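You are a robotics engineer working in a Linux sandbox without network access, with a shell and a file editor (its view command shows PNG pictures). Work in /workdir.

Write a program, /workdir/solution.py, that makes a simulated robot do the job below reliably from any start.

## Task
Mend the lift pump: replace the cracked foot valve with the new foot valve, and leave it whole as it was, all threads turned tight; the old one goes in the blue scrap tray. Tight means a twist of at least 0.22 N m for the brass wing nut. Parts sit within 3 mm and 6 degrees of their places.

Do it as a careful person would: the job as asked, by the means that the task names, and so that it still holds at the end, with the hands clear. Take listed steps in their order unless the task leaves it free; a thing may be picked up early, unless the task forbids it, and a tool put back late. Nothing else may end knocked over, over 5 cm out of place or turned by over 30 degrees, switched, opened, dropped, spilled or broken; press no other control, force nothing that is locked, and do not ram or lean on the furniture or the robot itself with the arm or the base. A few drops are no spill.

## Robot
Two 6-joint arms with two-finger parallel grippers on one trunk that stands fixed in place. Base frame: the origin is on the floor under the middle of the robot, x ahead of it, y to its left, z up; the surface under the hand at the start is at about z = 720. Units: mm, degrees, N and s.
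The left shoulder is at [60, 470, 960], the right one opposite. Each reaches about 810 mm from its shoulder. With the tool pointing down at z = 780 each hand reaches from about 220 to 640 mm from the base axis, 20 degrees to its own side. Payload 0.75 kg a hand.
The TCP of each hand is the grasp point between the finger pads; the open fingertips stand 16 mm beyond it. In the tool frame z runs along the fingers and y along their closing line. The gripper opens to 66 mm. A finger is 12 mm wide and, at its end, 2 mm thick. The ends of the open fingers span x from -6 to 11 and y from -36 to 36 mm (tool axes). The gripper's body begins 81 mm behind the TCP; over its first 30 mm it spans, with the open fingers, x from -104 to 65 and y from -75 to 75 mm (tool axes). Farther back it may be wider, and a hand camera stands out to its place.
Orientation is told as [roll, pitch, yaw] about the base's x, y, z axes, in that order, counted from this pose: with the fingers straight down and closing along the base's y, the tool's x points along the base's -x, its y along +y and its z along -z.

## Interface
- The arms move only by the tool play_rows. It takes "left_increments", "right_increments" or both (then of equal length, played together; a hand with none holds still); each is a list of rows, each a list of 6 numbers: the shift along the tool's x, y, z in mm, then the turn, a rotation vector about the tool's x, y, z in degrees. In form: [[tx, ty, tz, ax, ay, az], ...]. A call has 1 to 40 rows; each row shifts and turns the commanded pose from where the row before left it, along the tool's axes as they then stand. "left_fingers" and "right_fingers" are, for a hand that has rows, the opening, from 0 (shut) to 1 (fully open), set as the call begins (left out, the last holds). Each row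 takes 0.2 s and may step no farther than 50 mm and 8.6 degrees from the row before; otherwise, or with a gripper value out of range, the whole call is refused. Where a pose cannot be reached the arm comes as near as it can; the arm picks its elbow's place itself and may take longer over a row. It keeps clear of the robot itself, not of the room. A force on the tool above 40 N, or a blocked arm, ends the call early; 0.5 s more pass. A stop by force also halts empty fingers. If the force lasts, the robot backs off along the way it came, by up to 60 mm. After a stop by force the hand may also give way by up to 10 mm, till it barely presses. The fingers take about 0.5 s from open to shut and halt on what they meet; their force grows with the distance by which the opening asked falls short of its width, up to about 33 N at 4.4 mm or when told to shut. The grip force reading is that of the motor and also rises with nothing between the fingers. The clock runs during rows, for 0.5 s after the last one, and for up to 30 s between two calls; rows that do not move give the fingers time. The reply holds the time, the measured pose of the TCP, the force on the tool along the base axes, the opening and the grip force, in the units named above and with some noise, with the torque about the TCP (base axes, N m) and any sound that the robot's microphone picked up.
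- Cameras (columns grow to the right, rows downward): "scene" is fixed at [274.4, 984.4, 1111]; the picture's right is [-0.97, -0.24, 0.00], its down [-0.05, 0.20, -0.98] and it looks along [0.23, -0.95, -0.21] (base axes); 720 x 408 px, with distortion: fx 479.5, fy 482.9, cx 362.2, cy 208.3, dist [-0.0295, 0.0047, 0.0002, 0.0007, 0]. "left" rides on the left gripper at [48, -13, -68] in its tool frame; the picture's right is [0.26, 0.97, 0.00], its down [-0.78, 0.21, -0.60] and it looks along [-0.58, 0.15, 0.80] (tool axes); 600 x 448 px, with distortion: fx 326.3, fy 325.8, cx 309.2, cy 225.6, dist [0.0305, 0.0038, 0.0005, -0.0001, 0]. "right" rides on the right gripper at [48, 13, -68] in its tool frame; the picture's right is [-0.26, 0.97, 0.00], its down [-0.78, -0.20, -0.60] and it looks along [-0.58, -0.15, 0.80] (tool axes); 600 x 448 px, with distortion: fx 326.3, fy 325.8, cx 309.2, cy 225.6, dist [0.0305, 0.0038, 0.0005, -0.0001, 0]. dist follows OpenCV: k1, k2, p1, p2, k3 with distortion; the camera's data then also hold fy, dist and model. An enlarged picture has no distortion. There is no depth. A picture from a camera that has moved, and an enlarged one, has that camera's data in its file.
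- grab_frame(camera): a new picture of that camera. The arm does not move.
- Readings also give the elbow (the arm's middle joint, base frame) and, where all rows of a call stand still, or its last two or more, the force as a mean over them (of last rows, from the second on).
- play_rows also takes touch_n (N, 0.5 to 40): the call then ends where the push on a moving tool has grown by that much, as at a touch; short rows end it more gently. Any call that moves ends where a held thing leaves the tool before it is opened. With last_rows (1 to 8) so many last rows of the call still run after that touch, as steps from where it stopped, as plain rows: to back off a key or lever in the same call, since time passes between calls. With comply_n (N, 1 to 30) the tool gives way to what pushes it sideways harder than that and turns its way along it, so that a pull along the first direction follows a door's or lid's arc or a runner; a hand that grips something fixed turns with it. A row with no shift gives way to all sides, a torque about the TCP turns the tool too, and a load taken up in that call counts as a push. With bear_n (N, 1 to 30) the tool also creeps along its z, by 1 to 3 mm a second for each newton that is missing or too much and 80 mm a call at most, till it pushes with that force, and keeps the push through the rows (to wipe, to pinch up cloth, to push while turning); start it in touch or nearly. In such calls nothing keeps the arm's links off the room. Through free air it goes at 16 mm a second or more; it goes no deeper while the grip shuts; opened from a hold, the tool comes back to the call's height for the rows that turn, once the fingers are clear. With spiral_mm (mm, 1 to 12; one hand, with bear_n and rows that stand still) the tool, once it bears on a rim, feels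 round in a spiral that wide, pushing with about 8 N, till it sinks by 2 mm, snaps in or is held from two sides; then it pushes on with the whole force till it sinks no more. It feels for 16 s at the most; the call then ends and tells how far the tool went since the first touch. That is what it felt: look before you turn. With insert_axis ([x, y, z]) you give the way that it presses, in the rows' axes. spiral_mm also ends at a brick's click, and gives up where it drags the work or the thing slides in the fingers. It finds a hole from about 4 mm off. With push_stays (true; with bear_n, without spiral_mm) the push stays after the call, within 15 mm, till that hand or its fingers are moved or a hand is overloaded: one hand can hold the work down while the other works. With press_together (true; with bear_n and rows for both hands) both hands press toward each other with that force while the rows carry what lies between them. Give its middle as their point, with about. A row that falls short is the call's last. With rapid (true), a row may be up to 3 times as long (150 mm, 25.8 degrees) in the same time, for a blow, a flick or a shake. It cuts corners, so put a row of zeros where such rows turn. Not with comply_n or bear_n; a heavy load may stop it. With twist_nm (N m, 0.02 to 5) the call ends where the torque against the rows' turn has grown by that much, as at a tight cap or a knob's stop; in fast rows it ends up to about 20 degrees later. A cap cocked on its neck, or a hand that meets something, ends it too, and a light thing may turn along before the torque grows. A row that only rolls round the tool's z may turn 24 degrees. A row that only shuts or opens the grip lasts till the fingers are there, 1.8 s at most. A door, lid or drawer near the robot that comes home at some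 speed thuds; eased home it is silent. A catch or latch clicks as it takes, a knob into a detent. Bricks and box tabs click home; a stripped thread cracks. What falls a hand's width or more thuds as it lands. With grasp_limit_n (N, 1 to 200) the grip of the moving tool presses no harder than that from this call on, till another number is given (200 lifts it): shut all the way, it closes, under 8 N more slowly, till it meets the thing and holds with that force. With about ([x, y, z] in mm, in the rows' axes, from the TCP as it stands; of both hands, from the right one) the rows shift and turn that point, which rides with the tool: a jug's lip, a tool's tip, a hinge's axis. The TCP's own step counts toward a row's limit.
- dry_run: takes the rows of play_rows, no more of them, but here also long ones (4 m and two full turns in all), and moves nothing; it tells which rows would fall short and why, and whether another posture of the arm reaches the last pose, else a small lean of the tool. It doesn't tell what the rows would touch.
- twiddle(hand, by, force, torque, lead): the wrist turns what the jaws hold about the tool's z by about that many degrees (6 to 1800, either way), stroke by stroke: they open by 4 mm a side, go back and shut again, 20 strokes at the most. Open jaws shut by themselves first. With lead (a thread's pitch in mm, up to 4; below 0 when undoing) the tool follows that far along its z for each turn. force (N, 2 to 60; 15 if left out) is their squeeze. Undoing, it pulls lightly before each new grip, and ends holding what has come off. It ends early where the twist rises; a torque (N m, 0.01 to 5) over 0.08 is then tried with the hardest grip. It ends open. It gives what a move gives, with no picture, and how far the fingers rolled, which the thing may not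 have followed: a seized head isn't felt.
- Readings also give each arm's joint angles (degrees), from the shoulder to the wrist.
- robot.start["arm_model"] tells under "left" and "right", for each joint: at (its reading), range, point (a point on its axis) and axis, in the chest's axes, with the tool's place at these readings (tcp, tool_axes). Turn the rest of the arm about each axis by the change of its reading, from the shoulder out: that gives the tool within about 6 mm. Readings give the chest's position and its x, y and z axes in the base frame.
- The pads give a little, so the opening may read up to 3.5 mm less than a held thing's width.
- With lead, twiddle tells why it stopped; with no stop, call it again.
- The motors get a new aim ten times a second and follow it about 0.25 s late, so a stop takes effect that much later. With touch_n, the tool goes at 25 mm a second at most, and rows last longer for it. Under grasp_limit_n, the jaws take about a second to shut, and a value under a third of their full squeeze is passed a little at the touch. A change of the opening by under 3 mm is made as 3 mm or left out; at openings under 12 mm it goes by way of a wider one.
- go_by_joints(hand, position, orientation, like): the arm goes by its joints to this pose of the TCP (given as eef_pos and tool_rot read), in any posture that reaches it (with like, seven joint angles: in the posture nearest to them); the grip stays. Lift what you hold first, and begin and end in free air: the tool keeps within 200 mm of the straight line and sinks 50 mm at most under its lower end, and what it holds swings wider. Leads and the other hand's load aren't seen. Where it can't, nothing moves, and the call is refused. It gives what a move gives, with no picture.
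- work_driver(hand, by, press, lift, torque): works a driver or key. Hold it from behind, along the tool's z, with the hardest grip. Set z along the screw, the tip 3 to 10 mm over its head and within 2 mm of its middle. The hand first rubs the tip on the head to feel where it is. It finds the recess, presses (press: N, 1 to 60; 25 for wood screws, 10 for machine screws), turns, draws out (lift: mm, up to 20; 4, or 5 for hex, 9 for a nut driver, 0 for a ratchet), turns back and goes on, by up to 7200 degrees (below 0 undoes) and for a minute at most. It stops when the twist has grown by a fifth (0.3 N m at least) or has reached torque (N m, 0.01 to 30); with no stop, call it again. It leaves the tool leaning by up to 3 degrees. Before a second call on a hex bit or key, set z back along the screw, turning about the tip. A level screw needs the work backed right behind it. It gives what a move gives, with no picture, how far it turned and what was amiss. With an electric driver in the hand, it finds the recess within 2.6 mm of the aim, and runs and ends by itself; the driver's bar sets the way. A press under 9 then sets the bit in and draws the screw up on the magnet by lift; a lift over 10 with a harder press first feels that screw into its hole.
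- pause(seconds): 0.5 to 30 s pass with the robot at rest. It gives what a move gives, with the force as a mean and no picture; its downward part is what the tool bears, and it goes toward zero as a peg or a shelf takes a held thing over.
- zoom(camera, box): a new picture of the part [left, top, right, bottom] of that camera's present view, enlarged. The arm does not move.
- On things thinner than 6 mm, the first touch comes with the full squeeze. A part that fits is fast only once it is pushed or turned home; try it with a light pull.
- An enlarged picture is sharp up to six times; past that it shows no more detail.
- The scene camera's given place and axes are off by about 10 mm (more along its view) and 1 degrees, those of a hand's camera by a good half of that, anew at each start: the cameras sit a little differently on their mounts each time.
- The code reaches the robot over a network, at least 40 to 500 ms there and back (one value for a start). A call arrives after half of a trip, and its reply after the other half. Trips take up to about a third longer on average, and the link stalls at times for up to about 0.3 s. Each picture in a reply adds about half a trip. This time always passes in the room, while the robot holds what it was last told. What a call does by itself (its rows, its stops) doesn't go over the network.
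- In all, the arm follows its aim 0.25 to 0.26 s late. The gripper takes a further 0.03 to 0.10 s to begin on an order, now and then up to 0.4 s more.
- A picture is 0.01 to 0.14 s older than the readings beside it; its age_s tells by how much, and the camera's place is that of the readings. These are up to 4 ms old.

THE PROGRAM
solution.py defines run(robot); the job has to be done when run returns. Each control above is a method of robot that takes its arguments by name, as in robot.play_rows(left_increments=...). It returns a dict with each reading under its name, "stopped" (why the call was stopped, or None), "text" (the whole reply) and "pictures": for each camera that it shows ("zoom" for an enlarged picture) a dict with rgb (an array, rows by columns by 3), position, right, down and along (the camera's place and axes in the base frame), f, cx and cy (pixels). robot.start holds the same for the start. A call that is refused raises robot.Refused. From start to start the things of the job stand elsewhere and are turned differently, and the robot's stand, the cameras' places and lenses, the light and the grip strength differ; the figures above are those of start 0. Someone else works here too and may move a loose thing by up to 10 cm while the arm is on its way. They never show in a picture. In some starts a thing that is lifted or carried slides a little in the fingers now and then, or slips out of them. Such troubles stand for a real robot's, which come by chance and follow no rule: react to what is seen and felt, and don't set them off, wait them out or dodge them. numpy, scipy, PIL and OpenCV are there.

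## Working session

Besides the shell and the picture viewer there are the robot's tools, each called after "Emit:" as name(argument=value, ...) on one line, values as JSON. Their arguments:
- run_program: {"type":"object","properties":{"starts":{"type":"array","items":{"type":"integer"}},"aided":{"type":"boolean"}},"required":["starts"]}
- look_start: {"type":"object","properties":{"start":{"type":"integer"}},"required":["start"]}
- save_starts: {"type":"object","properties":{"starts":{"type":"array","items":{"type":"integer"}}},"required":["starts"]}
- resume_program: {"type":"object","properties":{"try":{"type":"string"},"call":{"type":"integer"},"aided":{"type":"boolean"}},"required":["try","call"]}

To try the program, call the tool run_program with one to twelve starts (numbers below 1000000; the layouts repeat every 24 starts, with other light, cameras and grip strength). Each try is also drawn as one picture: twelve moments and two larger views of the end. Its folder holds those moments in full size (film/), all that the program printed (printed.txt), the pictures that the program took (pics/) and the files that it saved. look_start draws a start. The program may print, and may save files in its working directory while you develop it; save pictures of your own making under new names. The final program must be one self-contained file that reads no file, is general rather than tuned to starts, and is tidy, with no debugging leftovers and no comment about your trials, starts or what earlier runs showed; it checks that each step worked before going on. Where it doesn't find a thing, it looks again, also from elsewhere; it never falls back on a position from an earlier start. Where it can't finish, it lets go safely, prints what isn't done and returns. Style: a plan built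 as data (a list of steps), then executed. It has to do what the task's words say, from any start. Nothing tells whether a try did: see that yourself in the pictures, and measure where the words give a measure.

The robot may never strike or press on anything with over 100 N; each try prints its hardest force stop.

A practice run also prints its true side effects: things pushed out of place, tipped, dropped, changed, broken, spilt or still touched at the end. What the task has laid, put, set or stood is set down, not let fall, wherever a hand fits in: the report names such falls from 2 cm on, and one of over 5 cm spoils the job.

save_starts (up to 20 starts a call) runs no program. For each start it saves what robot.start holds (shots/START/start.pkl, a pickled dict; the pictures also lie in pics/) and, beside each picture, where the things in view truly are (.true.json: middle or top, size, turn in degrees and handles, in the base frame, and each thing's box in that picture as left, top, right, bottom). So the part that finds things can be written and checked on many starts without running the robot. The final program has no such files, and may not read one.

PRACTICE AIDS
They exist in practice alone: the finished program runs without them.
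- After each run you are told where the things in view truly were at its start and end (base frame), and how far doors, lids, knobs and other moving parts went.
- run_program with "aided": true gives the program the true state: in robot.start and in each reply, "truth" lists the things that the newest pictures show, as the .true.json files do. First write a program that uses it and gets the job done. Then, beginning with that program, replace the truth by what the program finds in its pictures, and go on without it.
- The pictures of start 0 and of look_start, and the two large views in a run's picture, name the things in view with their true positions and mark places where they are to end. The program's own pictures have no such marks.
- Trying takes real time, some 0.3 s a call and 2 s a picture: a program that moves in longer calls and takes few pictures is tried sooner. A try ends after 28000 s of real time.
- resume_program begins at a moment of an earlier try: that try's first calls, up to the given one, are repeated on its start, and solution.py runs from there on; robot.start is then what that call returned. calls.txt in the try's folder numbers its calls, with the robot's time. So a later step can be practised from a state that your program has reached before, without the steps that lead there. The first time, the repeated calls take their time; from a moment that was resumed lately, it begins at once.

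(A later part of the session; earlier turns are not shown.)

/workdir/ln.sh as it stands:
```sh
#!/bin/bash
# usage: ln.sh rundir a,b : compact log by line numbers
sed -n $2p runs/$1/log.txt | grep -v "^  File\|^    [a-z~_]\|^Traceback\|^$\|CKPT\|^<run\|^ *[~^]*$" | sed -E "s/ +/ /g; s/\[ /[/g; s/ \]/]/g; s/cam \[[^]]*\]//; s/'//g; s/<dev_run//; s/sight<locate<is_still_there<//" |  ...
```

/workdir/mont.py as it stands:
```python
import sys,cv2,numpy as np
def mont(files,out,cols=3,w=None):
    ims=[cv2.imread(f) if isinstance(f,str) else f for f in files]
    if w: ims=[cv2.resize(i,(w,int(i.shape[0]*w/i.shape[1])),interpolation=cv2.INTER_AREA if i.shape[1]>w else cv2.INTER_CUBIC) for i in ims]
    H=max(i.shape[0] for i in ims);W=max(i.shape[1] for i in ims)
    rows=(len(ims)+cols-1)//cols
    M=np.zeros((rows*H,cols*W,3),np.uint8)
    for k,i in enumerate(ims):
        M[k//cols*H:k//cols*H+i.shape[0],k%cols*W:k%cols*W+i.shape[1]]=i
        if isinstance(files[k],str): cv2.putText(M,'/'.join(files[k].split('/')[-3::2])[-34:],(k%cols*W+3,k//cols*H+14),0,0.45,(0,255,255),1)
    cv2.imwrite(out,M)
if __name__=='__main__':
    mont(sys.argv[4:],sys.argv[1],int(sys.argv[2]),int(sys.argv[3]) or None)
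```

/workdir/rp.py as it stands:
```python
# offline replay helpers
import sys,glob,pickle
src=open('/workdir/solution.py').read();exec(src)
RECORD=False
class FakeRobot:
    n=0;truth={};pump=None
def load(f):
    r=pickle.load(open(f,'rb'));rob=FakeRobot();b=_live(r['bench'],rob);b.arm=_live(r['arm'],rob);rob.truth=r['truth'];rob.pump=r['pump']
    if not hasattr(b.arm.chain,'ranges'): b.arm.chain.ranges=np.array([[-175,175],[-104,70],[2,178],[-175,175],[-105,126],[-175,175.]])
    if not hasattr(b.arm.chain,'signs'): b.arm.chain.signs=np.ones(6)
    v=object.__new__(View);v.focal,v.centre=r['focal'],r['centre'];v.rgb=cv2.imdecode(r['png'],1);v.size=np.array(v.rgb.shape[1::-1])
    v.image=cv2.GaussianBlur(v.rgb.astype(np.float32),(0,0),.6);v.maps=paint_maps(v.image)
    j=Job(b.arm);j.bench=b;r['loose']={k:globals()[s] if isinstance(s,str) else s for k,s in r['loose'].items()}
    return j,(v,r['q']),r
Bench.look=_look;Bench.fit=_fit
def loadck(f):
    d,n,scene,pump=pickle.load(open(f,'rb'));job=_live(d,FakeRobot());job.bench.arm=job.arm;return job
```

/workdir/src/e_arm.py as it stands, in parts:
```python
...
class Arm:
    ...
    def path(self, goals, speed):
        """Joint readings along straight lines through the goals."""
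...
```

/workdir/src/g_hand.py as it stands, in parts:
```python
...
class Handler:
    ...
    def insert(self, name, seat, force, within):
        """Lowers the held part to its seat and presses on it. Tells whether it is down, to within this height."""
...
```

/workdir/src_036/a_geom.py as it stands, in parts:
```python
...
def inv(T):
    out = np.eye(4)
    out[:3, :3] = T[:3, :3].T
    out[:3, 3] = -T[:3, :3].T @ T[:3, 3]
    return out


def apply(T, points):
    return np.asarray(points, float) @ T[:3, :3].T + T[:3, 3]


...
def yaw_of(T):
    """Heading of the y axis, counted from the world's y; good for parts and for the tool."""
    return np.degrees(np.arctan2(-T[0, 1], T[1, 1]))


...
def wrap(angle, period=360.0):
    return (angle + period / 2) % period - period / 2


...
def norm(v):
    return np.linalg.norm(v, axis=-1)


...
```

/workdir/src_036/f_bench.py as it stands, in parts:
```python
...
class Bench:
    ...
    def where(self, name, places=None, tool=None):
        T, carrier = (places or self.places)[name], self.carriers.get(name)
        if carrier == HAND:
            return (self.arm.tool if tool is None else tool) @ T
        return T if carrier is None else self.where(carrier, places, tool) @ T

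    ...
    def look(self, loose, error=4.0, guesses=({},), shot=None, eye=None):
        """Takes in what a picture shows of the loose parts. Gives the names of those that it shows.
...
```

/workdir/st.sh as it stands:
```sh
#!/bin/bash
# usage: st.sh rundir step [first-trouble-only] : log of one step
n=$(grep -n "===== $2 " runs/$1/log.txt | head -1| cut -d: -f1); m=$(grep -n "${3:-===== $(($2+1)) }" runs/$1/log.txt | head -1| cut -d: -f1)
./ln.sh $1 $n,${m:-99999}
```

```bash
cd /workdir; cp -r src src_039; W=200 ./st.sh 039_start65 10 "TROUBLE 10 Trouble" | head -90 | cut -c1-200
```

```text
===== 10 put the barrel back with its head and plunger real 832
[420] t=654 move<travel<close_in tips [-166.04 253.58 144.59] yaw -23 q6 -33 lean 0.8  F [2 0 4] Tz -0.07 w 65.8
[421] LOOK spot<sight<locate<is_still_there [barrel, head, base]  {barrel: (47, 33), head: (265, 239), plunger: (29, 26), base: (49, 47)} 0.2s
 barrel [-166.24 258.27 0. 34.88] tilt 0 [0. 0.]
 truth pump barrel [-186. 244.] z [0. 100.] yaw 35.0 tilt 0
 truth pump plunger [-166. 257.] z [19. 150.] yaw 35.0 tilt 0
 truth pump head [-166. 257.] z [100. 124.] yaw 34.0 tilt 0
[422] t=657 settle<adjust<close_in tips [-164.33 253.97 118.76] yaw -23 q6 -33 lean 0.5  F [0 -2 4] Tz 0.14 w 65.8
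[423] t=659 settle<adjust<close_in tips [-162.98 258.07 119.69] yaw -23 q6 -33 lean 0.3  F [3 -1 4] Tz 0.17 w 65.8
[424] LOOK spot<sight<locate<is_still_there [barrel, head, base]  {barrel: (59, 33), head: (291, 257), plunger: (36, 31), base: (48, 45)} 0.2s
 barrel [-166.48 258.49 0. 34.95] tilt 0 [0. 0.]
 truth pump barrel [-186. 244.] z [0. 100.] yaw 35.0 tilt 0
 truth pump plunger [-166. 257.] z [19. 150.] yaw 35.0 tilt 0
 truth pump head [-166. 257.] z [100. 124.] yaw 34.0 tilt 0
[425] t=662 feel<close_in<reach_for tips [-163.34 257.82 77.59] yaw -23 q6 -33 lean 0.4  F [1 0 3] Tz 0.07 w 65.8
[426] t=663 grip<shut_on<reach_for<pick_up tips [-163.79 257.24 77.19] yaw -23 q6 -34 lean 0.1  F [-4 -2 3] Tz -0.06 w 55.4
[427] t=665 move<pick_up<seat_barrel tips [-163.4 256.92 106.79] yaw -24 q6 -34 lean 0.3  F [1 -1 -11] Tz 0.04 w 55.4
[428] LOOK check_hold<pick_up<seat_barrel<run [barrel, head]  {barrel: (103, 75), head: (323, 200), plunger: (38, 26), base: (2, 2)} 0.2s
 barrel [-166.05 257.9 29.75 34.24] tilt 0 [-0.11 0.47] hold [3.18 -0. 93.04] [0.02 0.29]
 head [-166.13 258.66 129.68 33.46] tilt 0 [-0.26 0.42]
 truth pump barrel [-185. 244.] z [29. 130.] yaw 34.0 tilt 0
 truth pump plunger [-166. 258.] z [48. 180.] yaw 34.0 tilt 1
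 truth pump head [-166. 258.] z [129. 154.] yaw 34.0 tilt 0
 [429] play_rows: stopped in row 5 (left hand): the held thing left the tool; the commanded pose is now the measured one
TROUBLE 10 Slip(a part slipped out of the fingers)
[431] t=668 bear<relax<back_off<recover tips [-156.4 242.91 159.15] yaw -26 q6 -33 lean 0.9  F [6 0 -2] Tz 0.13 w 0.0
[432] t=670 move<back_off<recover tips [-157.81 244.68 214.53] yaw -26 q6 -33 lean 1.2  F [1 -1 -5] Tz 0.08 w 0.0
[433] t=672 grip<back_off<recover tips [-157.91 245.43 216.08] yaw -26 q6 -33 lean 1.4  F [-2 -1 -4] Tz 0.1 w 65.8
[434] LOOK spot<sight<locate<recover [barrel, head, base]  {barrel: (15, 5), head: (152, 128), plunger: (14, 2), base: (134, 115)} 2.3s
 barrel [-168.96 261.46 0. 52.51] tilt 0 [0. 0.]
 truth pump barrel [-182. 238.] z [0. 100.] yaw 43.0 tilt 0
 truth pump plunger [-168. 258.] z [13. 148.] yaw 43.0 tilt 5
 truth pump head [-169. 261.] z [100. 125.] yaw 54.0 tilt 0
[435] t=677 move<travel<close_in tips [-166.27 264.56 142.23] yaw -5 q6 -17 lean 0.1  F [1 0 3] Tz -0.06 w 65.8
[436] LOOK spot<sight<locate<is_still_there [head]  {barrel: (45, 12), head: (240, 195), plunger: (29, 7), base: (0, 0)} 2.3s
 truth pump barrel [-182. 238.] z [0. 100.] yaw 43.0 tilt 0
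 truth pump plunger [-168. 258.] z [13. 148.] yaw 43.0 tilt 5
 truth pump head [-169. 261.] z [100. 125.] yaw 54.0 tilt 0
[436] LOOK spot<sight<locate<is_still_there [head]  {barrel: (46, 12), head: (240, 196), plunger: (28, 7), base: (0, 0)} 2.1s
 truth pump barrel [-182. 238.] z [0. 100.] yaw 43.0 tilt 0
 truth pump plunger [-168. 258.] z [13. 148.] yaw 43.0 tilt 5
 truth pump head [-169. 261.] z [100. 125.] yaw 54.0 tilt 0
[436] LOOK spot<sight<locate<is_still_there []  {barrel: (90, 18), head: (139, 17), plunger: (16, 0), base: (0, 0)} 2.0s
 truth pump barrel [-182. 238.] z [0. 100.] yaw 43.0 tilt 0
 truth pump plunger [-168. 258.] z [13. 148.] yaw 43.0 tilt 5
 truth pump head [-169. 261.] z [100. 125.] yaw 54.0 tilt 0
[437] t=686 move<travel<watch tips [-223.89 261.51 172.26] yaw 0 q6 -13 lean 0.6  F [9 1 0] Tz -0.09 w 65.8
[438] LOOK spot<find<locate<is_still_there [barrel, head]  {barrel: (82, 34), head: (165, 147), plunger: (28, 5), base: (0, 0)} 1.7s
 barrel [-168.86 261.82 0. 50.8] tilt 0 [0. 0.]
 truth pump barrel [-182. 238.] z [0. 100.] yaw 43.0 tilt 0
 truth pump plunger [-168. 258.] z [13. 148.] yaw 43.0 tilt 5
 truth pump head [-169. 261.] z [100. 125.] yaw 54.0 tilt 0
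[439] t=690 move<travel<close_in tips [-167.05 262.97 142.7] yaw -7 q6 -18 lean 0.1  F [1 0 2] Tz 0.11 w 65.8
[440] LOOK spot<sight<locate<is_still_there [head]  {barrel: (48, 10), head: (236, 194), plunger: (25, 5), base: (0, 0)} 2.3s
 truth pump barrel [-182. 238.] z [0. 100.] yaw 43.0 tilt 0
 truth pump plunger [-168. 258.] z [13. 148.] yaw 43.0 tilt 5
 truth pump head [-169. 261.] z [100. 125.] yaw 54.0 tilt 0
[440] LOOK spot<sight<locate<is_still_there [head]  {barrel: (49, 9), head: (234, 189), plunger: (24, 6), base: (0, 0)} 2.0s
 truth pump barrel [-182. 238.] z [0. 100.] yaw 43.0 tilt 0
 truth pump plunger [-168. 258.] z [13. 148.] yaw 43.0 tilt 5
 truth pump head [-169. 261.] z [100. 125.] yaw 54.0 tilt 0
[440] LOOK spot<sight<locate<is_still_there []  {barrel: (47, 2), head: (137, 18), plunger: (33, 2), base: (0, 0)} 1.9s
 truth pump barrel [-182. 238.] z [0. 100.] yaw 43.0 tilt 0
 truth pump plunger [-168. 258.] z [13. 148.] yaw 43.0 tilt 5
 truth pump head [-169. 261.] z [100. 125.] yaw 54.0 tilt 0
[441] t=699 move<travel<watch tips [-288.53 262.63 171.95] yaw 0 q6 -18 lean 0.5  F [6 2 0] Tz 0.14 w 65.8
[442] LOOK spot<find<locate<is_still_there []  {barrel: (60, 14), head: (130, 21), plunger: (22, 8), base: (2, 2)} 1.6s
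 truth pump barrel [-182. 238.] z [0. 100.] yaw 43.0 tilt 0
 truth pump plunger [-168. 258.] z [13. 148.] yaw 43.0 tilt 5
 truth pump head [-169. 261.] z [100. 125.] yaw 54.0 tilt 0
[442] LOOK spot<find<locate<is_still_there []  {barrel: (56, 10), head: (30, 5), plunger: (0, 0), base: (4, 3)} 0.9s
 truth pump barrel [-182. 238.] z [0. 100.] yaw 43.0 tilt 0
 truth pump plunger [-168. 258.] z [13. 148.] yaw 43.0 tilt 5
 truth pump head [-169. 261.] z [100. 125.] yaw 54.0 tilt 0
[442] LOOK spot<find<locate<is_still_there []  {barrel: (69, 12), head: (120, 22), plunger: (23, 0), base: (3, 3)} 1.5s
 truth pump barrel [-182. 238.] z [0. 100.] yaw 43.0 tilt 0
 truth pump plunger [-168. 258.] z [13. 148.] yaw 43.0 tilt 5
 truth pump head [-169. 261.] z [100. 125.] yaw 54.0 tilt 0
[443] t=705 move<travel<watch tips [-231.73 229.91 166.28] yaw 0 q6 -7 lean 0.5  F [-1 2 2] Tz -0.1 w 65.8
[444] LOOK spot<find<locate<is_still_there [barrel, head]  {barrel: (82, 30), head: (141, 132), plunger: (25, 6), base: (12, 10)} 1.6s
 barrel [-168.71 261.7 0. 50.56] tilt 0 [0. 0.]
 truth pump barrel [-182. 238.] z [0. 100.] yaw 43.0 tilt 0
 truth pump plunger [-168. 258.] z [13. 148.] yaw 43.0 tilt 5
 truth pump head [-169. 261.] z [100. 125.] yaw 54.0 tilt 0
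[445] t=709 move<travel<close_in tips [-167.74 262.47 142.05] yaw -8 q6 -19 lean 0.4  F [1 -1 2] Tz 0.15 w 65.8
[446] LOOK spot<sight<locate<is_still_there [head]  {barrel: (56, 17), head: (246, 192), plunger: (27, 9), base: (0, 0)} 2.2s
 truth pump barrel [-182. 238.] z [0. 100.] yaw 43.0 tilt 0
 truth pump plunger [-168. 258.] z [13. 148.] yaw 43.0 tilt 5
 truth pump head [-169. 261.] z [100. 125.] yaw 54.0 tilt 0
[446] LOOK spot<sight<locate<is_still_there [head]  {barrel: (54, 15), head: (246, 193), plunger: (27, 10), base: (0, 0)} 2.1s
```

```bash
cd /workdir && for s in 98 247; do n=$(grep -n "TROUBLE 7" runs/039_start$s/log.txt | head -1 | cut -d: -f1); W=190 ./ln.sh 039_start$s $((n-22)),$((n+62)); echo; done
```

```text
 truth pump barrel [-24. 0.] z [40. 140.] yaw 0.0 tilt 0
 truth pump plunger [-1. 0.] z [59. 190.] yaw 0.0 tilt 0
 truth pump head [0. 0.] z [140. 164.] yaw 0.0 tilt 0
[308] t=471 settle<adjust<close_in tips [0.93 3.29 156.48] yaw 58 q6 80 lean 0.1  F [0 0 2] Tz 0.11 w 65.9
[309] t=474 settle<adjust<close_in tips [2.22 2.77 160.07] yaw 58 q6 80 lean 0.3  F [1 -1 3] Tz 0.11 w 65.9
[310] LOOK close_in<reach_for [barrel, base]  {barrel: (70, 68), plunger: (40, 32), head: (221, 219), base: (155, 131)} 0.2s
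 barrel [-0.3 -0.15 40.31 0.2] tilt 0 [-0.11 0.11]
 truth pump barrel [-24. 0.] z [40. 140.] yaw 0.0 tilt 0
 truth pump plunger [-1. 0.] z [59. 190.] yaw 0.0 tilt 0
 truth pump head [0. 0.] z [140. 164.] yaw 0.0 tilt 0
[311] t=476 feel<close_in<reach_for tips [1.31 2.47 118.59] yaw 58 q6 80 lean 0.2  F [1 -1 3] Tz 0.08 w 65.9
[312] t=477 grip<shut_on<reach_for<lift_out tips [1.16 2.59 118.2] yaw 58 q6 80 lean 0.2  F [-1 0 4] Tz 0.04 w 55.5
[313] t=480 feel<lift_out<take_off tips [0.16 3.31 149.03] yaw 58 q6 80 lean 0.8  F [1 -2 -11] Tz 0.09 w 55.5
[314] t=481 touch_up<lift_out<take_off tips [1.16 2.87 151.59] yaw 58 q6 80 lean 0.6  F [2 -1 -10] Tz 0.07 w 55.5
[315] LOOK check_hold<lift_out<take_off<run [barrel, head, base]  {barrel: (119, 110), head: (294, 285), plunger: (36, 32), base: (107, 91)} 0.3s
 barrel [-0.73 0.93 73.7 0.07] tilt 0 [0.24 -0.28] hold [2.62 -0. 93.9] [0.25 0.17]
 head [0.11 0.45 173.65 0.11] tilt 1 [0.4 -0.31]
 truth pump barrel [-24. 0.] z [73. 174.] yaw 0.0 tilt 0
 truth pump plunger [0. 0.] z [92. 224.] yaw 0.0 tilt 1
 truth pump head [0. 0.] z [173. 198.] yaw 0.0 tilt 0
[316] t=484 move<lift_out<take_off tips [-98.96 3.42 156.35] yaw 58 q6 85 lean 0.6  F [12 -4 -7] Tz -0.09 w 55.5
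 [317] play_rows: stopped in row 5 (left hand): the held thing left the tool; the commanded pose is now the measured one
TROUBLE 7 Slip(a part slipped out of the fingers)
[319] t=487 bear<relax<back_off<recover tips [-111.65 69.36 163.87] yaw 67 q6 86 lean 0.7  F [8 -2 -2] Tz -0.09 w 0.0
[320] t=489 move<back_off<recover tips [-112.12 70.49 222.84] yaw 67 q6 86 lean 1.3  F [0 0 -5] Tz 0.01 w 0.0
[321] t=490 grip<back_off<recover tips [-111.93 70.58 223.82] yaw 67 q6 86 lean 1.2  F [-1 0 -4] Tz -0.02 w 66.0
[322] LOOK spot<sight<locate<recover [base]  {barrel: (25, 4), head: (154, 20), plunger: (15, 1), base: (186, 170)} 2.1s
 truth pump barrel [-127. 29.] z [0. 100.] yaw -2.0 tilt 0
 truth pump plunger [-106. 25.] z [11. 146.] yaw -1.0 tilt 4
 truth pump head [-108. 23.] z [100. 124.] yaw -13.0 tilt 0
[322] LOOK spot<sight<locate<recover [base]  {barrel: (30, 1), head: (146, 31), plunger: (16, 1), base: (168, 152)} 2.0s
 truth pump barrel [-127. 29.] z [0. 100.] yaw -2.0 tilt 0
 truth pump plunger [-106. 25.] z [11. 146.] yaw -1.0 tilt 4
 truth pump head [-108. 23.] z [100. 124.] yaw -13.0 tilt 0
[322] LOOK spot<sight<locate<recover [base]  {barrel: (58, 11), head: (136, 11), plunger: (17, 3), base: (170, 160)} 2.0s
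 truth pump barrel [-127. 29.] z [0. 100.] yaw -2.0 tilt 0
 truth pump plunger [-106. 25.] z [11. 146.] yaw -1.0 tilt 4
 truth pump head [-108. 23.] z [100. 124.] yaw -13.0 tilt 0
[323] t=499 move<travel<watch tips [-140.31 17.27 169.39] yaw 60 q6 88 lean 0.3  F [1 0 3] Tz 0.01 w 66.0
[324] LOOK spot<find<locate<recover [head, base]  {barrel: (68, 14), head: (187, 174), plunger: (23, 13), base: (231, 207)} 2.8s
 truth pump barrel [-127. 29.] z [0. 100.] yaw -2.0 tilt 0
 truth pump plunger [-106. 25.] z [11. 146.] yaw -1.0 tilt 4
 truth pump head [-108. 23.] z [100. 124.] yaw -13.0 tilt 0
[324] LOOK spot<find<locate<recover [base]  {barrel: (36, 0), head: (21, 6), plunger: (0, 0), base: (303, 217)} 1.5s
 truth pump barrel [-127. 29.] z [0. 100.] yaw -2.0 tilt 0
 truth pump plunger [-106. 25.] z [11. 146.] yaw -1.0 tilt 4
 truth pump head [-108. 23.] z [100. 124.] yaw -13.0 tilt 0
[324] LOOK spot<find<locate<recover [base]  {barrel: (69, 16), head: (124, 16), plunger: (20, 0), base: (281, 216)} 2.4s
 truth pump barrel [-127. 29.] z [0. 100.] yaw -2.0 tilt 0
 truth pump plunger [-106. 25.] z [11. 146.] yaw -1.0 tilt 4
 truth pump head [-108. 23.] z [100. 124.] yaw -13.0 tilt 0
[325] t=508 move<travel<watch tips [-272.15 -19.29 173.18] yaw 30 q6 75 lean 0.7  F [5 -4 -1] Tz 0.06 w 66.0
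[326] LOOK spot<find<locate<recover [barrel, base]  {barrel: (63, 55), head: (72, 15), plunger: (20, 5), base: (121, 105)} 2.1s
 barrel [-108.77 23.51 0. -4.15] tilt 0 [0. 0.]
 truth pump barrel [-127. 29.] z [0. 100.] yaw -2.0 tilt 0
 truth pump plunger [-106. 25.] z [11. 146.] yaw -1.0 tilt 4
 truth pump head [-108. 23.] z [100. 124.] yaw -13.0 tilt 0
[327] LOOK spot<sight<locate<park [head, base]  {barrel: (56, 7), head: (74, 67), plunger: (14, 9), base: (103, 89)} 2.1s

===== 7 lift off the barrel with its head and plunger real 1214
[469] t=1032 move<travel<close_in tips [-1.69 4.62 186.59] yaw 122 q6 48 lean 8.1  F [3 2 3] Tz 0.07 w 65.8
[470] LOOK close_in<reach_for [barrel, base]  {barrel: (46, 43), plunger: (28, 10), head: (183, 176), base: (93, 89)} 0.2s
 barrel [0.17 -0.32 39.95 -0.47] tilt 0 [0.02 -0.04]
 truth pump barrel [-22.63 0.] z [40. 140.] yaw -1.0 tilt 0
 truth pump plunger [0.71 -0.71] z [59. 190.] yaw -2.0 tilt 1
 truth pump head [0.71 -0.71] z [140. 164.] yaw 0.0 tilt 0
[471] t=1036 settle<adjust<close_in tips [-2.84 -0.77 154.05] yaw 122 q6 48 lean 5.4  F [-11 -7 -1] Tz 0.06 w 65.8
[472] t=1039 settle<adjust<close_in tips [-1.77 2.64 160.32] yaw 122 q6 47 lean 6.4  F [-2 0 2] Tz 0.09 w 65.8
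[473] LOOK close_in<reach_for [barrel, base]  {barrel: (37, 34), plunger: (38, 16), head: (191, 179), base: (113, 106)} 0.2s
 barrel [0.17 -0.25 39.76 -0.31] tilt 0 [0.09 0.02]
 truth pump barrel [-22.63 0.] z [40. 140.] yaw -1.0 tilt 0
 truth pump plunger [0.71 -0.71] z [59. 190.] yaw -2.0 tilt 1
 truth pump head [0.71 -0.71] z [140. 164.] yaw 0.0 tilt 0
[474] t=1043 feel<close_in<reach_for tips [0.24 3.05 118.31] yaw 122 q6 48 lean 6.1  F [1 2 4] Tz -0.1 w 65.8
[475] t=1044 touch_up<close_in<reach_for<lift_out tips [0.24 -0.57 112.52] yaw 122 q6 48 lean 5.3  F [-11 -6 0] Tz -0.1 w 65.8
[476] t=1046 touch_up<close_in<reach_for<lift_out tips [-1.82 0.57 112.94] yaw 122 q6 48 lean 5.4  F [-7 -4 -3] Tz -0.03 w 65.8
[477] t=1047 touch_up<close_in<reach_for<lift_out tips [-2.11 2.7 115.85] yaw 122 q6 48 lean 5.9  F [-4 -2 -4] Tz -0.09 w 65.8
[478] t=1049 grip<shut_on<reach_for<lift_out tips [-2.12 2.83 116.09] yaw 122 q6 48 lean 5.9  F [-2 -2 -1] Tz 0.03 w 55.4
[479] t=1052 feel<lift_out<take_off tips [-2.39 2.2 144.99] yaw 122 q6 48 lean 5.5  F [3 2 -11] Tz 0.06 w 55.4
 [480] play_rows: stopped in row 2 (right hand): the held thing left the tool; the commanded pose is now the measured one
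TROUBLE 7 Slip(a part slipped out of the fingers)
[482] t=1056 bear<relax<back_off<recover tips [-4.09 7.82 162.99] yaw 122 q6 47 lean 7.4  F [16 9 4] Tz -0.09 w 24.1
[483] t=1059 grip<back_off<recover tips [-4.04 8.55 163.12] yaw 122 q6 47 lean 7.7  F [7 4 1] Tz -0.01 w 66.0
[484] t=1061 move<back_off<recover tips [-4.83 5.69 212.58] yaw 122 q6 47 lean 10.2  F [12 7 -1] Tz 0.04 w 66.0
[485] LOOK sight<locate<recover<run [barrel, base]  {barrel: (44, 39), plunger: (25, 25), head: (152, 105), base: (100, 86)} 0.4s
 barrel [-2.26 3.41 39.42 1.3] tilt 1 [1.3 -0.72]
 truth pump barrel [-24.75 0.71] z [40. 140.] yaw -2.0 tilt 0
 truth pump plunger [0. 0.] z [58. 191.] yaw -3.0 tilt 1
 truth pump head [0.71 0.71] z [140. 164.] yaw 0.0 tilt 0
[486] t=1066 move<travel<close_in tips [0.97 7.59 187.88] yaw 59 q6 -17 lean 7.5  F [-17 -9 -2] Tz 0.04 w 66.0
[487] LOOK close_in<reach_for [barrel, base]  {barrel: (21, 14), plunger: (29, 16), head: (210, 181), base: (95, 92)} 0.5s
 barrel [-0.29 0.51 40.04 0.43] tilt 0 [0.17 0.03]
 truth pump barrel [-24.75 0.71] z [40. 140.] yaw -2.0 tilt 0
 truth pump plunger [0. 0.] z [58. 191.] yaw -3.0 tilt 1
 truth pump head [0.71 0.71] z [140. 164.] yaw 0.0 tilt 0
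[488] t=1071 settle<adjust<close_in tips [2.71 1.92 158.34] yaw 58 q6 -18 lean 5.9  F [19 12 0] Tz 0.07 w 66.0
[489] t=1074 settle<adjust<close_in tips [0.89 3.19 157.77] yaw 58 q6 -18 lean 6.0  F [19 12 0] Tz 0.02 w 66.0
[490] LOOK close_in<reach_for [barrel, base]  {barrel: (41, 16), plunger: (37, 25), head: (280, 267), base: (157, 140)} 0.2s
 barrel [-0.18 0.68 39.8 0.47] tilt 0 [0.19 -0.08]
 truth pump barrel [-24.75 0.71] z [40. 140.] yaw -2.0 tilt 0
 truth pump plunger [0. 0.] z [58. 191.] yaw -3.0 tilt 1
 truth pump head [0.71 0.71] z [140. 164.] yaw 0.0 tilt 0
[491] t=1077 feel<close_in<reach_for tips [2.3 3.98 120.4] yaw 58 q6 -18 lean 6.4  F [2 1 3] Tz 0.08 w 66.0
[492] t=1079 touch_up<close_in<reach_for<lift_out tips [1.06 2.41 114.] yaw 58 q6 -18 lean 5.6  F [-10 -5 2] Tz 0.07 w 66.0
[493] t=1080 touch_up<close_in<reach_for<lift_out tips [0.31 0.42 112.81] yaw 58 q6 -18 lean 5.1  F [8 5 -2] Tz 0.07 w 66.0
[494] t=1082 touch_up<close_in<reach_for<lift_out tips [1.54 2.49 114.27] yaw 58 q6 -18 lean 5.6  F [0 0 -3] Tz 0.08 w 66.0
[495] t=1083 touch_up<close_in<reach_for<lift_out tips [2.25 4.32 117.02] yaw 58 q6 -18 lean 6.1  F [10 6 -2] Tz 0.03 w 66.0
[496] t=1085 grip<shut_on<reach_for<lift_out tips [2.23 4.93 117.85] yaw 58 q6 -18 lean 6.3  F [5 4 0] Tz 0.08 w 55.4
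[497] t=1088 feel<lift_out<take_off tips [2.06 3.8 148.25] yaw 58 q6 -18 lean 5.9  F [2 4 -11] Tz -0.04 w 55.4
[498] t=1089 touch_up<lift_out<take_off tips [3.4 8.44 158.59] yaw 58 q6 -18 lean 7.6  F [22 14 -5] Tz -0.07 w 55.4
[499] t=1090 touch_up<lift_out<take_off tips [2.98 5.36 156.78] yaw 58 q6 -18 lean 6.9  F [10 7 -4] Tz -0.03 w 55.4
[500] t=1092 touch_up<lift_out<take_off tips [1.98 5.68 156.57] yaw 58 q6 -18 lean 6.8  F [-4 -2 -6] Tz -0.11 w 55.4
[501] t=1093 touch_up<lift_out<take_off tips [1.96 5.36 156.56] yaw 58 q6 -18 lean 6.7  F [-3 -2 -4] Tz -0.02 w 55.4
[502] t=1095 touch_up<lift_out<take_off tips [2.39 4.23 151.8] yaw 59 q6 -18 lean 6.3  F [-8 -6 -4] Tz -0.05 w 55.4
[503] LOOK check_hold<lift_out<take_off<run [barrel, head, base]  {barrel: (123, 109), head: (266, 227), plunger: (33, 31), base: (161, 148)} 0.3s
 barrel [-1.12 -0.93 74.36 -0.62] tilt 1 [0.83 -0.17] hold [14.77 -0.35 92.36] [-6.57 -0.24]
 head [0.65 -0.89 174.24 0.6] tilt 1 [0.78 -0.25]
 truth pump barrel [-23.33 -0.71] z [74. 174.] yaw -2.0 tilt 0
 truth pump plunger [0.71 -0.71] z [93. 225.] yaw -3.0 tilt 1
 truth pump head [0.71 -0.71] z [174. 199.] yaw 0.0 tilt 0
[504] t=1099 move<lift_out<take_off tips [-99.12 3.91 153.76] yaw 59 q6 -28 lean 6.8  F [17 15 -6] Tz 0.08 w 55.4
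[505] t=1103 move<travel<set_down tips [-160.11 -191.16 116.59] yaw 69 q6 -29 lean 7.8  F [1 1 -2] Tz -0.03 w 55.4
[506] LOOK check_hold<set_down<park<take_off [barrel, head, base]  {barrel: (158, 133), head: (271, 244), plunger: (34, 33), base: (101, 92)} 0.2s
```

```bash
cd /workdir && cat > w2.py <<'EOF'
import sys; sys.path.insert(0,'/workdir')
from rp import *
import rp
def tr(r,n):
    t=r['truth'].get(n)
    if not t: return None
    t=t[0];p=apply(inv(r['pump']),t['centre']);yaw=wrap(t['yaw']+90-yaw_of(r['pump']))
    if 'barrel' in n: p=p+23*np.array([np.cos(np.radians(yaw)),np.sin(np.radians(yaw)),0])
    return np.r_[p[:2],yaw]
alts=[np.array(a) for a in ([.4,.4,.3,.3,.3,3],[1.2,1.2,.3,.3,.3,6],[2.5,2.5,.3,.3,.3,10])]
res=[]
for pat in sys.argv[2:]:
  fs=[]
  for f in sorted(glob.glob(f'runs/{pat}/look*.pkl')):
    r=pickle.load(open(f,'rb'))
    if isinstance(r['loose'].get('head'),str) and r['loose']['head']=='RIDING': fs.append(f)
  for f in fs[::int(sys.argv[1])]:
    line=f[5:]+' '
    for a in alts:
        j,shot,r=load(f);b=j.bench;loose=dict(r['loose'],head=a)
        seen=b.look(loose,r['error'],r['guesses'],shot)
        e=[]
        for n in('barrel','head'):
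            t=tr(r,'pump '+n);T=b.where(n)
            e+=[norm(T[:2,3]-t[:2]),abs(wrap(yaw_of(T)-t[2],180 if n=='head' else 360))] if t is not None and n in seen else [np.nan]*2
        line+=' | '+' '.join(f'{x:5.1f}' for x in e)
    print(line,r['who'],flush=True)
EOF
(python w2.py 9 039_start65 | head -40 > /tmp/o1 &) ; python w2.py 2 039_start98 | head -50; sleep 20; cat /tmp/o1
```

```text
039_start98/look0315_49.pkl  |   1.0   0.1   0.5   0.1 |   1.0   0.0   0.5   0.1 |   1.0   0.0   0.5   0.1 check_hold
039_start98/look0322_51.pkl  |   nan   nan   nan   nan |   nan   nan   nan   nan |   nan   nan   nan   nan <genexpr>
039_start98/look0324_53.pkl  |   nan   nan  42.3  29.0 |   0.4   0.0   1.0   0.2 |   0.3   0.5   0.8   0.3 <genexpr>
039_start98/look0324_55.pkl  |   nan   nan   nan   nan |   nan   nan   nan   nan |   nan   nan   nan   nan <genexpr>
039_start98/look0327_57.pkl  |   nan   nan   0.2   1.1 |   1.3   0.2   2.3   1.6 |   0.5   0.6   0.8   0.4 <genexpr>
039_start98/look0327_59.pkl  |   nan   nan   0.3   0.1 |   1.4   0.0   1.9   0.7 |   0.3   0.7   0.8   0.4 <genexpr>
039_start98/look0329_61.pkl  |   nan   nan   nan   nan |   nan   nan   0.6   0.2 |   nan   nan   nan   nan <genexpr>
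039_start98/look0329_63.pkl  |   nan   nan   nan   nan |   nan   nan   nan   nan |   nan   nan   nan   nan <genexpr>
039_start98/look0331_65.pkl  |   nan   nan   0.4   0.2 |   0.8   0.2   1.5   0.3 |   0.2   0.3   0.7   0.2 <genexpr>
039_start98/look0331_67.pkl  |   nan   nan   nan   nan |   nan   nan   nan   nan |   nan   nan   nan   nan <genexpr>
039_start98/look0333_69.pkl  |   nan   nan   nan   nan |   nan   nan   nan   nan |   nan   nan   1.0   0.6 <genexpr>
039_start98/look0335_71.pkl  |   nan   nan   nan   nan |   nan   nan   nan   nan |   nan   nan   nan   nan <genexpr>
039_start98/look0339_73.pkl  |   nan   nan   nan   nan |   nan   nan   nan   nan |   nan   nan   nan   nan <genexpr>
039_start98/look0345_75.pkl  |   nan   nan   nan   nan |   nan   nan   nan   nan |   nan   nan   nan   nan <genexpr>
039_start98/look0421_96.pkl  |   nan   nan   0.4   0.3 |   1.4   1.1   0.6   0.4 |   0.4   0.5   0.5   0.4 <genexpr>
039_start98/look0421_98.pkl  |   nan   nan   nan   nan |   nan   nan   nan   nan |   nan   nan   nan   nan <genexpr>
039_start98/look0423_100.pkl  |   nan   nan   0.4   0.3 |   1.7   0.7   0.7   0.2 |   0.7   0.0   0.4   0.2 <genexpr>
039_start98/look0423_102.pkl  |   nan   nan   nan   nan |   nan   nan   nan   nan |   nan   nan   nan   nan <genexpr>
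039_start98/look0425_104.pkl  |   nan   nan   nan   nan |   nan   nan   nan   nan |   nan   nan   nan   nan <genexpr>
039_start98/look0427_106.pkl  |   nan   nan   0.4   0.4 |   2.6   2.0   0.4   0.4 |   0.5   0.3   0.4   0.4 <genexpr>
039_start98/look0429_108.pkl  |   6.3   4.9   0.8   0.2 |   5.0   3.6   0.7   0.2 |   5.0   3.6   0.7   0.2 <genexpr>
039_start98/look0433_110.pkl  |   5.0   3.4   0.7   0.2 |   4.2   2.4   0.6   0.2 |   nan   nan   0.6   0.2 <genexpr>
039_start98/look0439_112.pkl  |   nan   nan   0.1   0.5 |   8.8   4.3   0.7   0.2 |  10.2   4.1   0.6   0.2 check_hold
039_start98/look0443_114.pkl  |   nan   nan   0.5   0.3 |   9.2   4.5   0.9   1.1 |  10.3   4.3   0.9   1.1 check_hold
039_start98/look0454_116.pkl  |   3.9   3.9   1.5   0.2 |   4.1   4.0   1.5   0.2 |   4.1   4.0   1.5   0.2 <genexpr>
039_start98/look0461_118.pkl  |   nan   nan   1.6   0.3 |   nan   nan   1.6   0.3 |   nan   nan   1.6   0.3 check_hold
039_start98/look0465_120.pkl  |   nan   nan   1.9   0.4 |   5.6   4.3   1.8   0.4 |   5.8   3.8   1.8   0.4 check_hold
039_start98/look0475_122.pkl  |   3.5   3.1   1.5   0.3 |   3.8   2.9   1.6   0.3 |   3.8   2.9   1.5   0.3 <genexpr>
039_start98/look0480_124.pkl  |   3.7   3.4   1.1   0.4 |   5.3   4.0   1.1   0.3 |   7.3   2.8   1.1   0.3 <genexpr>
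039_start98/look0485_126.pkl  |   1.5   0.8   0.9   0.2 |   0.9   0.3   0.9   0.1 |   1.0   0.4   0.9   0.1 check_hold
039_start98/look0489_128.pkl  |   1.5   0.3   0.6   0.1 |   0.2   1.4   0.5   0.1 |   0.2   1.5   0.6   0.0 check_hold
039_start98/look0496_130.pkl  |   0.8   0.8   0.3   0.1 |   1.0   1.6   0.3   0.1 |   1.3   1.6   0.2   0.1 check_hold
039_start98/look0506_133.pkl  |   1.5   0.6   0.9   0.1 |   1.6   0.6   0.9   0.1 |   1.6   0.5   0.9   0.1 check_hold
039_start65/look0357_50.pkl  |   1.0   0.2   0.4   0.1 |   0.9   0.4   0.4   0.1 |   0.9   0.4   0.4   0.1 check_hold
039_start65/look0436_75.pkl  |   nan   nan   nan   nan |   nan   nan   nan   nan |   nan   nan   nan   nan <genexpr>
039_start65/look0446_84.pkl  |   nan   nan   0.5   0.4 |   nan   nan   0.4   0.4 |   nan   nan   0.4   0.4 <genexpr>
039_start65/look0452_93.pkl  |   nan   nan   nan   nan |   nan   nan   nan   nan |   nan   nan   nan   nan <genexpr>
039_start65/look0460_102.pkl  |   nan   nan   nan   nan |   nan   nan   nan   nan |   nan   nan   nan   nan <genexpr>
039_start65/look0474_111.pkl  |   nan   nan   0.7   0.3 |   nan   nan   0.6   0.3 |   nan   nan   0.5   0.3 <genexpr>
039_start65/look0482_120.pkl  |   9.4   8.0   0.9   0.2 |   2.8   0.8   0.9   0.1 |   1.7   0.1   0.9   0.2 <genexpr>
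039_start65/look0492_129.pkl  |   nan   nan   nan   nan |   3.3 179.2   1.0   0.3 |   nan   nan   nan   nan <genexpr>
039_start65/look0500_138.pkl  |   9.9   8.0   1.1   0.2 |   2.0   0.4   0.9   0.2 |   1.5   0.1   1.0   0.2 <genexpr>
039_start65/look0512_147.pkl  |   nan   nan   nan   nan |   nan   nan   nan   nan |   nan   nan   nan   nan <genexpr>
039_start65/look0520_156.pkl  |   nan   nan   nan   nan |   nan   nan   nan   nan |   nan   nan   nan   nan <genexpr>
039_start65/look0530_165.pkl  |   nan   nan   0.9   0.3 |   nan   nan   0.9   0.3 |   nan   nan   0.9   0.3 <genexpr>
039_start65/look0538_174.pkl  |   nan   nan   nan   nan |   nan   nan   nan   nan |   nan   nan   nan   nan <genexpr>
039_start65/look0552_183.pkl  |   nan   nan   nan   nan |   nan   nan   nan   nan |   nan   nan   nan   nan <genexpr>
039_start65/look0562_192.pkl  |   nan   nan   0.7   0.3 |   nan   nan   0.7   0.3 |   nan   nan   0.7   0.3 <genexpr>
039_start65/look0572_201.pkl  |   nan   nan   0.9   0.3 |   nan   nan   0.8   0.3 |   nan   nan   0.9   0.3 <genexpr>
039_start65/look0583_210.pkl  |   nan   nan   nan   nan |   3.1 179.2   1.3   0.2 |   nan   nan   nan   nan <genexpr>
039_start65/look0597_219.pkl  |  10.5   9.2   0.8   0.3 |   9.8   8.5   0.9   0.3 |   1.5   0.0   0.8   0.3 <genexpr>
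039_start65/look0609_228.pkl  |  10.7   9.0   1.2   0.2 |  10.0   8.4   1.2   0.2 |   1.7   0.0   1.1   0.2 <genexpr>
```

```bash
cd /workdir && W=170 ./st.sh 039_start98 10 | awk '/^\[429\]/{p=1} p' | grep -v "plunger \[" | head -64; python mont.py /tmp/m.jpg 3 500 runs/039_start98/f04{29,33,39,54,61,85}_barrel.jpg
```

```text
[429] LOOK spot<sight<locate<is_still_there [barrel, head, base]  {barrel: (53, 21), head: (196, 168), plunger: (30, 16), base: (359, 295)} 3.4s
 barrel [-108.33 23.67 0. -6.9] tilt 0 [0. 0.]
 truth pump barrel [-127. 29.] z [0. 100.] yaw -2.0 tilt 0
 truth pump head [-108. 23.] z [100. 124.] yaw -13.0 tilt 0
[430] t=759 move<travel<close_in tips [-110.88 20.78 146.07] yaw -129 q6 -104 lean 0.1  F [7 -3 -2] Tz -0.15 w 65.7
[431] LOOK spot<sight<locate<is_still_there [barrel, head, base]  {barrel: (42, 19), head: (207, 173), plunger: (30, 18), base: (361, 299)} 3.1s
 barrel [-107.98 24.17 0. -6.6] tilt 0 [0. 0.]
 truth pump barrel [-127. 29.] z [0. 100.] yaw -2.0 tilt 0
 truth pump head [-108. 23.] z [100. 124.] yaw -13.0 tilt 0
[432] t=765 settle<adjust<close_in tips [-109.33 21.96 119.11] yaw -128 q6 -103 lean 0.3  F [0 -1 3] Tz 0.17 w 65.7
[433] LOOK spot<sight<locate<is_still_there [barrel, head, base]  {barrel: (46, 16), head: (222, 191), plunger: (38, 18), base: (349, 278)} 3.5s
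 barrel [-107.72 24.79 0. -5.45] tilt 0 [0. 0.]
 truth pump barrel [-127. 29.] z [0. 100.] yaw -2.0 tilt 0
 truth pump head [-108. 23.] z [100. 124.] yaw -13.0 tilt 0
[434] t=771 settle<adjust<close_in tips [-109.03 21.79 118.57] yaw -127 q6 -102 lean 0.1  F [0 -1 3] Tz 0.13 w 65.7
[435] t=773 feel<close_in<reach_for tips [-109.7 22.62 77.51] yaw -128 q6 -103 lean 0.1  F [1 -1 2] Tz 0.07 w 65.7
[436] t=775 grip<shut_on<reach_for<pick_up tips [-109.49 22.76 77.32] yaw -128 q6 -103 lean 0.1  F [4 -3 6] Tz 0.16 w 54.7
[437] t=776 move<pick_up<seat_barrel tips [-108.81 23.02 106.25] yaw -128 q6 -103 lean 0.1  F [1 -1 -12] Tz 0.12 w 54.7
[438] LOOK check_hold<pick_up<seat_barrel<run [head, base]  {barrel: (30, 8), head: (304, 191), plunger: (32, 10), base: (321, 210)} 0.4s
 head [-108.15 23.92 129.65 -13.52] tilt 0 [-0.11 -0.42]
 truth pump barrel [-127. 30.] z [29. 129.] yaw -2.0 tilt 0
 truth pump head [-108. 24.] z [129. 153.] yaw -13.0 tilt 0
[439] LOOK check_hold<pick_up<seat_barrel<run [head, base]  {barrel: (27, 2), head: (302, 192), plunger: (32, 10), base: (315, 215)} 2.1s
 head [-108.08 23.87 129.52 -13.52] tilt 0 [-0.1 -0.46]
 truth pump barrel [-127. 30.] z [29. 129.] yaw -2.0 tilt 0
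 truth pump head [-108. 24.] z [129. 153.] yaw -13.0 tilt 0
TROUBLE 10 Trouble(the barrel is not in the fingers as it should be)
[441] t=781 feel<rises<recover tips [-109.18 23.81 128.28] yaw -128 q6 -103 lean 0.1  F [1 -1 -11] Tz 0.08 w 54.7
[442] LOOK check_hold<pick_up<seat_barrel<run [head, base]  {barrel: (31, 1), head: (301, 196), plunger: (32, 11), base: (335, 237)} 0.4s
 head [-108.48 25.02 151.77 -13.68] tilt 0 [-0.08 -0.49]
 truth pump barrel [-127. 31.] z [51. 151.] yaw -2.0 tilt 0
 truth pump head [-108. 25.] z [151. 175.] yaw -14.0 tilt 0
[443] LOOK check_hold<pick_up<seat_barrel<run [head, base]  {barrel: (29, 7), head: (300, 196), plunger: (32, 10), base: (335, 239)} 1.8s
 head [-108.51 25. 151.74 -13.69] tilt 0 [-0.1 -0.48]
 truth pump barrel [-127. 31.] z [51. 151.] yaw -2.0 tilt 0
 truth pump head [-108. 25.] z [151. 175.] yaw -14.0 tilt 0
TROUBLE 10 Trouble(the barrel is not in the fingers as it should be)
[445] t=785 feel<rises<recover tips [-109.82 25. 149.94] yaw -128 q6 -103 lean 0.1  F [1 -1 -11] Tz 0.05 w 54.7
[446] t=790 move<travel<set_down tips [-177.09 295.91 113.08] yaw -79 q6 -98 lean 0.9  F [0 0 -2] Tz -0.1 w 54.7
[447] t=791 move<set_down<lay_aside tips [-178.28 294.75 86.65] yaw -80 q6 -98 lean 0.9  F [0 1 -2] Tz 0.01 w 54.7
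[448] t=792 feel<set_down<lay_aside tips [-179.41 291.61 77.2] yaw -80 q6 -98 lean 1.1  F [-2 -1 17] Tz 0.13 w 54.7
[449] t=794 bear<relax<back_off<set_down tips [-179.62 291.17 77.53] yaw -80 q6 -98 lean 1.2  F [-1 1 -1] Tz 0.1 w 54.6
[450] t=795 grip<back_off<set_down<lay_aside tips [-179.9 291.68 77.54] yaw -80 q6 -98 lean 1.0  F [1 1 0] Tz -0.05 w 65.7
[451] t=797 move<back_off<set_down tips [-178.94 290.32 134.83] yaw -80 q6 -98 lean 1.4  F [-1 -1 -6] Tz 0.09 w 65.7
[452] LOOK spot<sight<locate<recover [barrel, head, base]  {barrel: (50, 20), head: (200, 175), plunger: (31, 24), base: (220, 189)} 2.8s
 barrel [-180.96 293.85 -0. 43.09] tilt 0 [0. 0.]
 truth pump barrel [-196. 281.] z [0. 100.] yaw 47.0 tilt 0
 truth pump head [-179. 292.] z [100. 124.] yaw 35.0 tilt 0
[453] t=801 move<travel<close_in tips [-180.23 289.9 144.77] yaw -79 q6 -96 lean 0.5  F [6 3 -1] Tz -0.05 w 65.7
[454] LOOK spot<sight<locate<is_still_there [barrel, head, base]  {barrel: (45, 21), head: (202, 172), plunger: (27, 22), base: (223, 194)} 2.4s
 barrel [-181.09 293.95 -0. 43.08] tilt 0 [0. 0.]
 truth pump barrel [-196. 281.] z [0. 100.] yaw 47.0 tilt 0
 truth pump head [-179. 292.] z [100. 124.] yaw 35.0 tilt 0
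[455] t=806 settle<adjust<close_in tips [-180.87 289.24 115.69] yaw -79 q6 -95 lean 0.3  F [2 -1 3] Tz 0.21 w 65.7
[456] t=809 settle<adjust<close_in tips [-180.86 291.16 119.69] yaw -79 q6 -95 lean 0.2  F [2 0 2] Tz 0.17 w 65.7
[457] LOOK spot<sight<locate<is_still_there [barrel, head, base]  {barrel: (34, 15), head: (228, 198), plunger: (41, 29), base: (201, 170)} 3.0s
 barrel [-181.43 294.78 -0. 43.74] tilt 0 [0. 0.]
 truth pump barrel [-196. 281.] z [0. 100.] yaw 47.0 tilt 0
 truth pump head [-179. 292.] z [100. 124.] yaw 35.0 tilt 0
[458] t=815 feel<close_in<reach_for tips [-180.66 292.59 76.54] yaw -78 q6 -94 lean 0.2  F [1 0 4] Tz -0.06 w 65.7
[459] t=816 grip<shut_on<reach_for<pick_up tips [-180.66 292.8 76.47] yaw -78 q6 -94 lean 0.2  F [3 1 5] Tz 0.06 w 55.0
[460] t=818 move<pick_up<seat_barrel tips [-179.13 294.55 105.41] yaw -78 q6 -93 lean 0.6  F [0 0 -12] Tz -0.08 w 55.0
[461] LOOK check_hold<pick_up<seat_barrel<run [head, base]  {barrel: (26, 4), head: (302, 210), plunger: (28, 11), base: (52, 39)} 0.4s
 head [-179.51 294.54 130.04 35.75] tilt 1 [0.26 -0.61]
```

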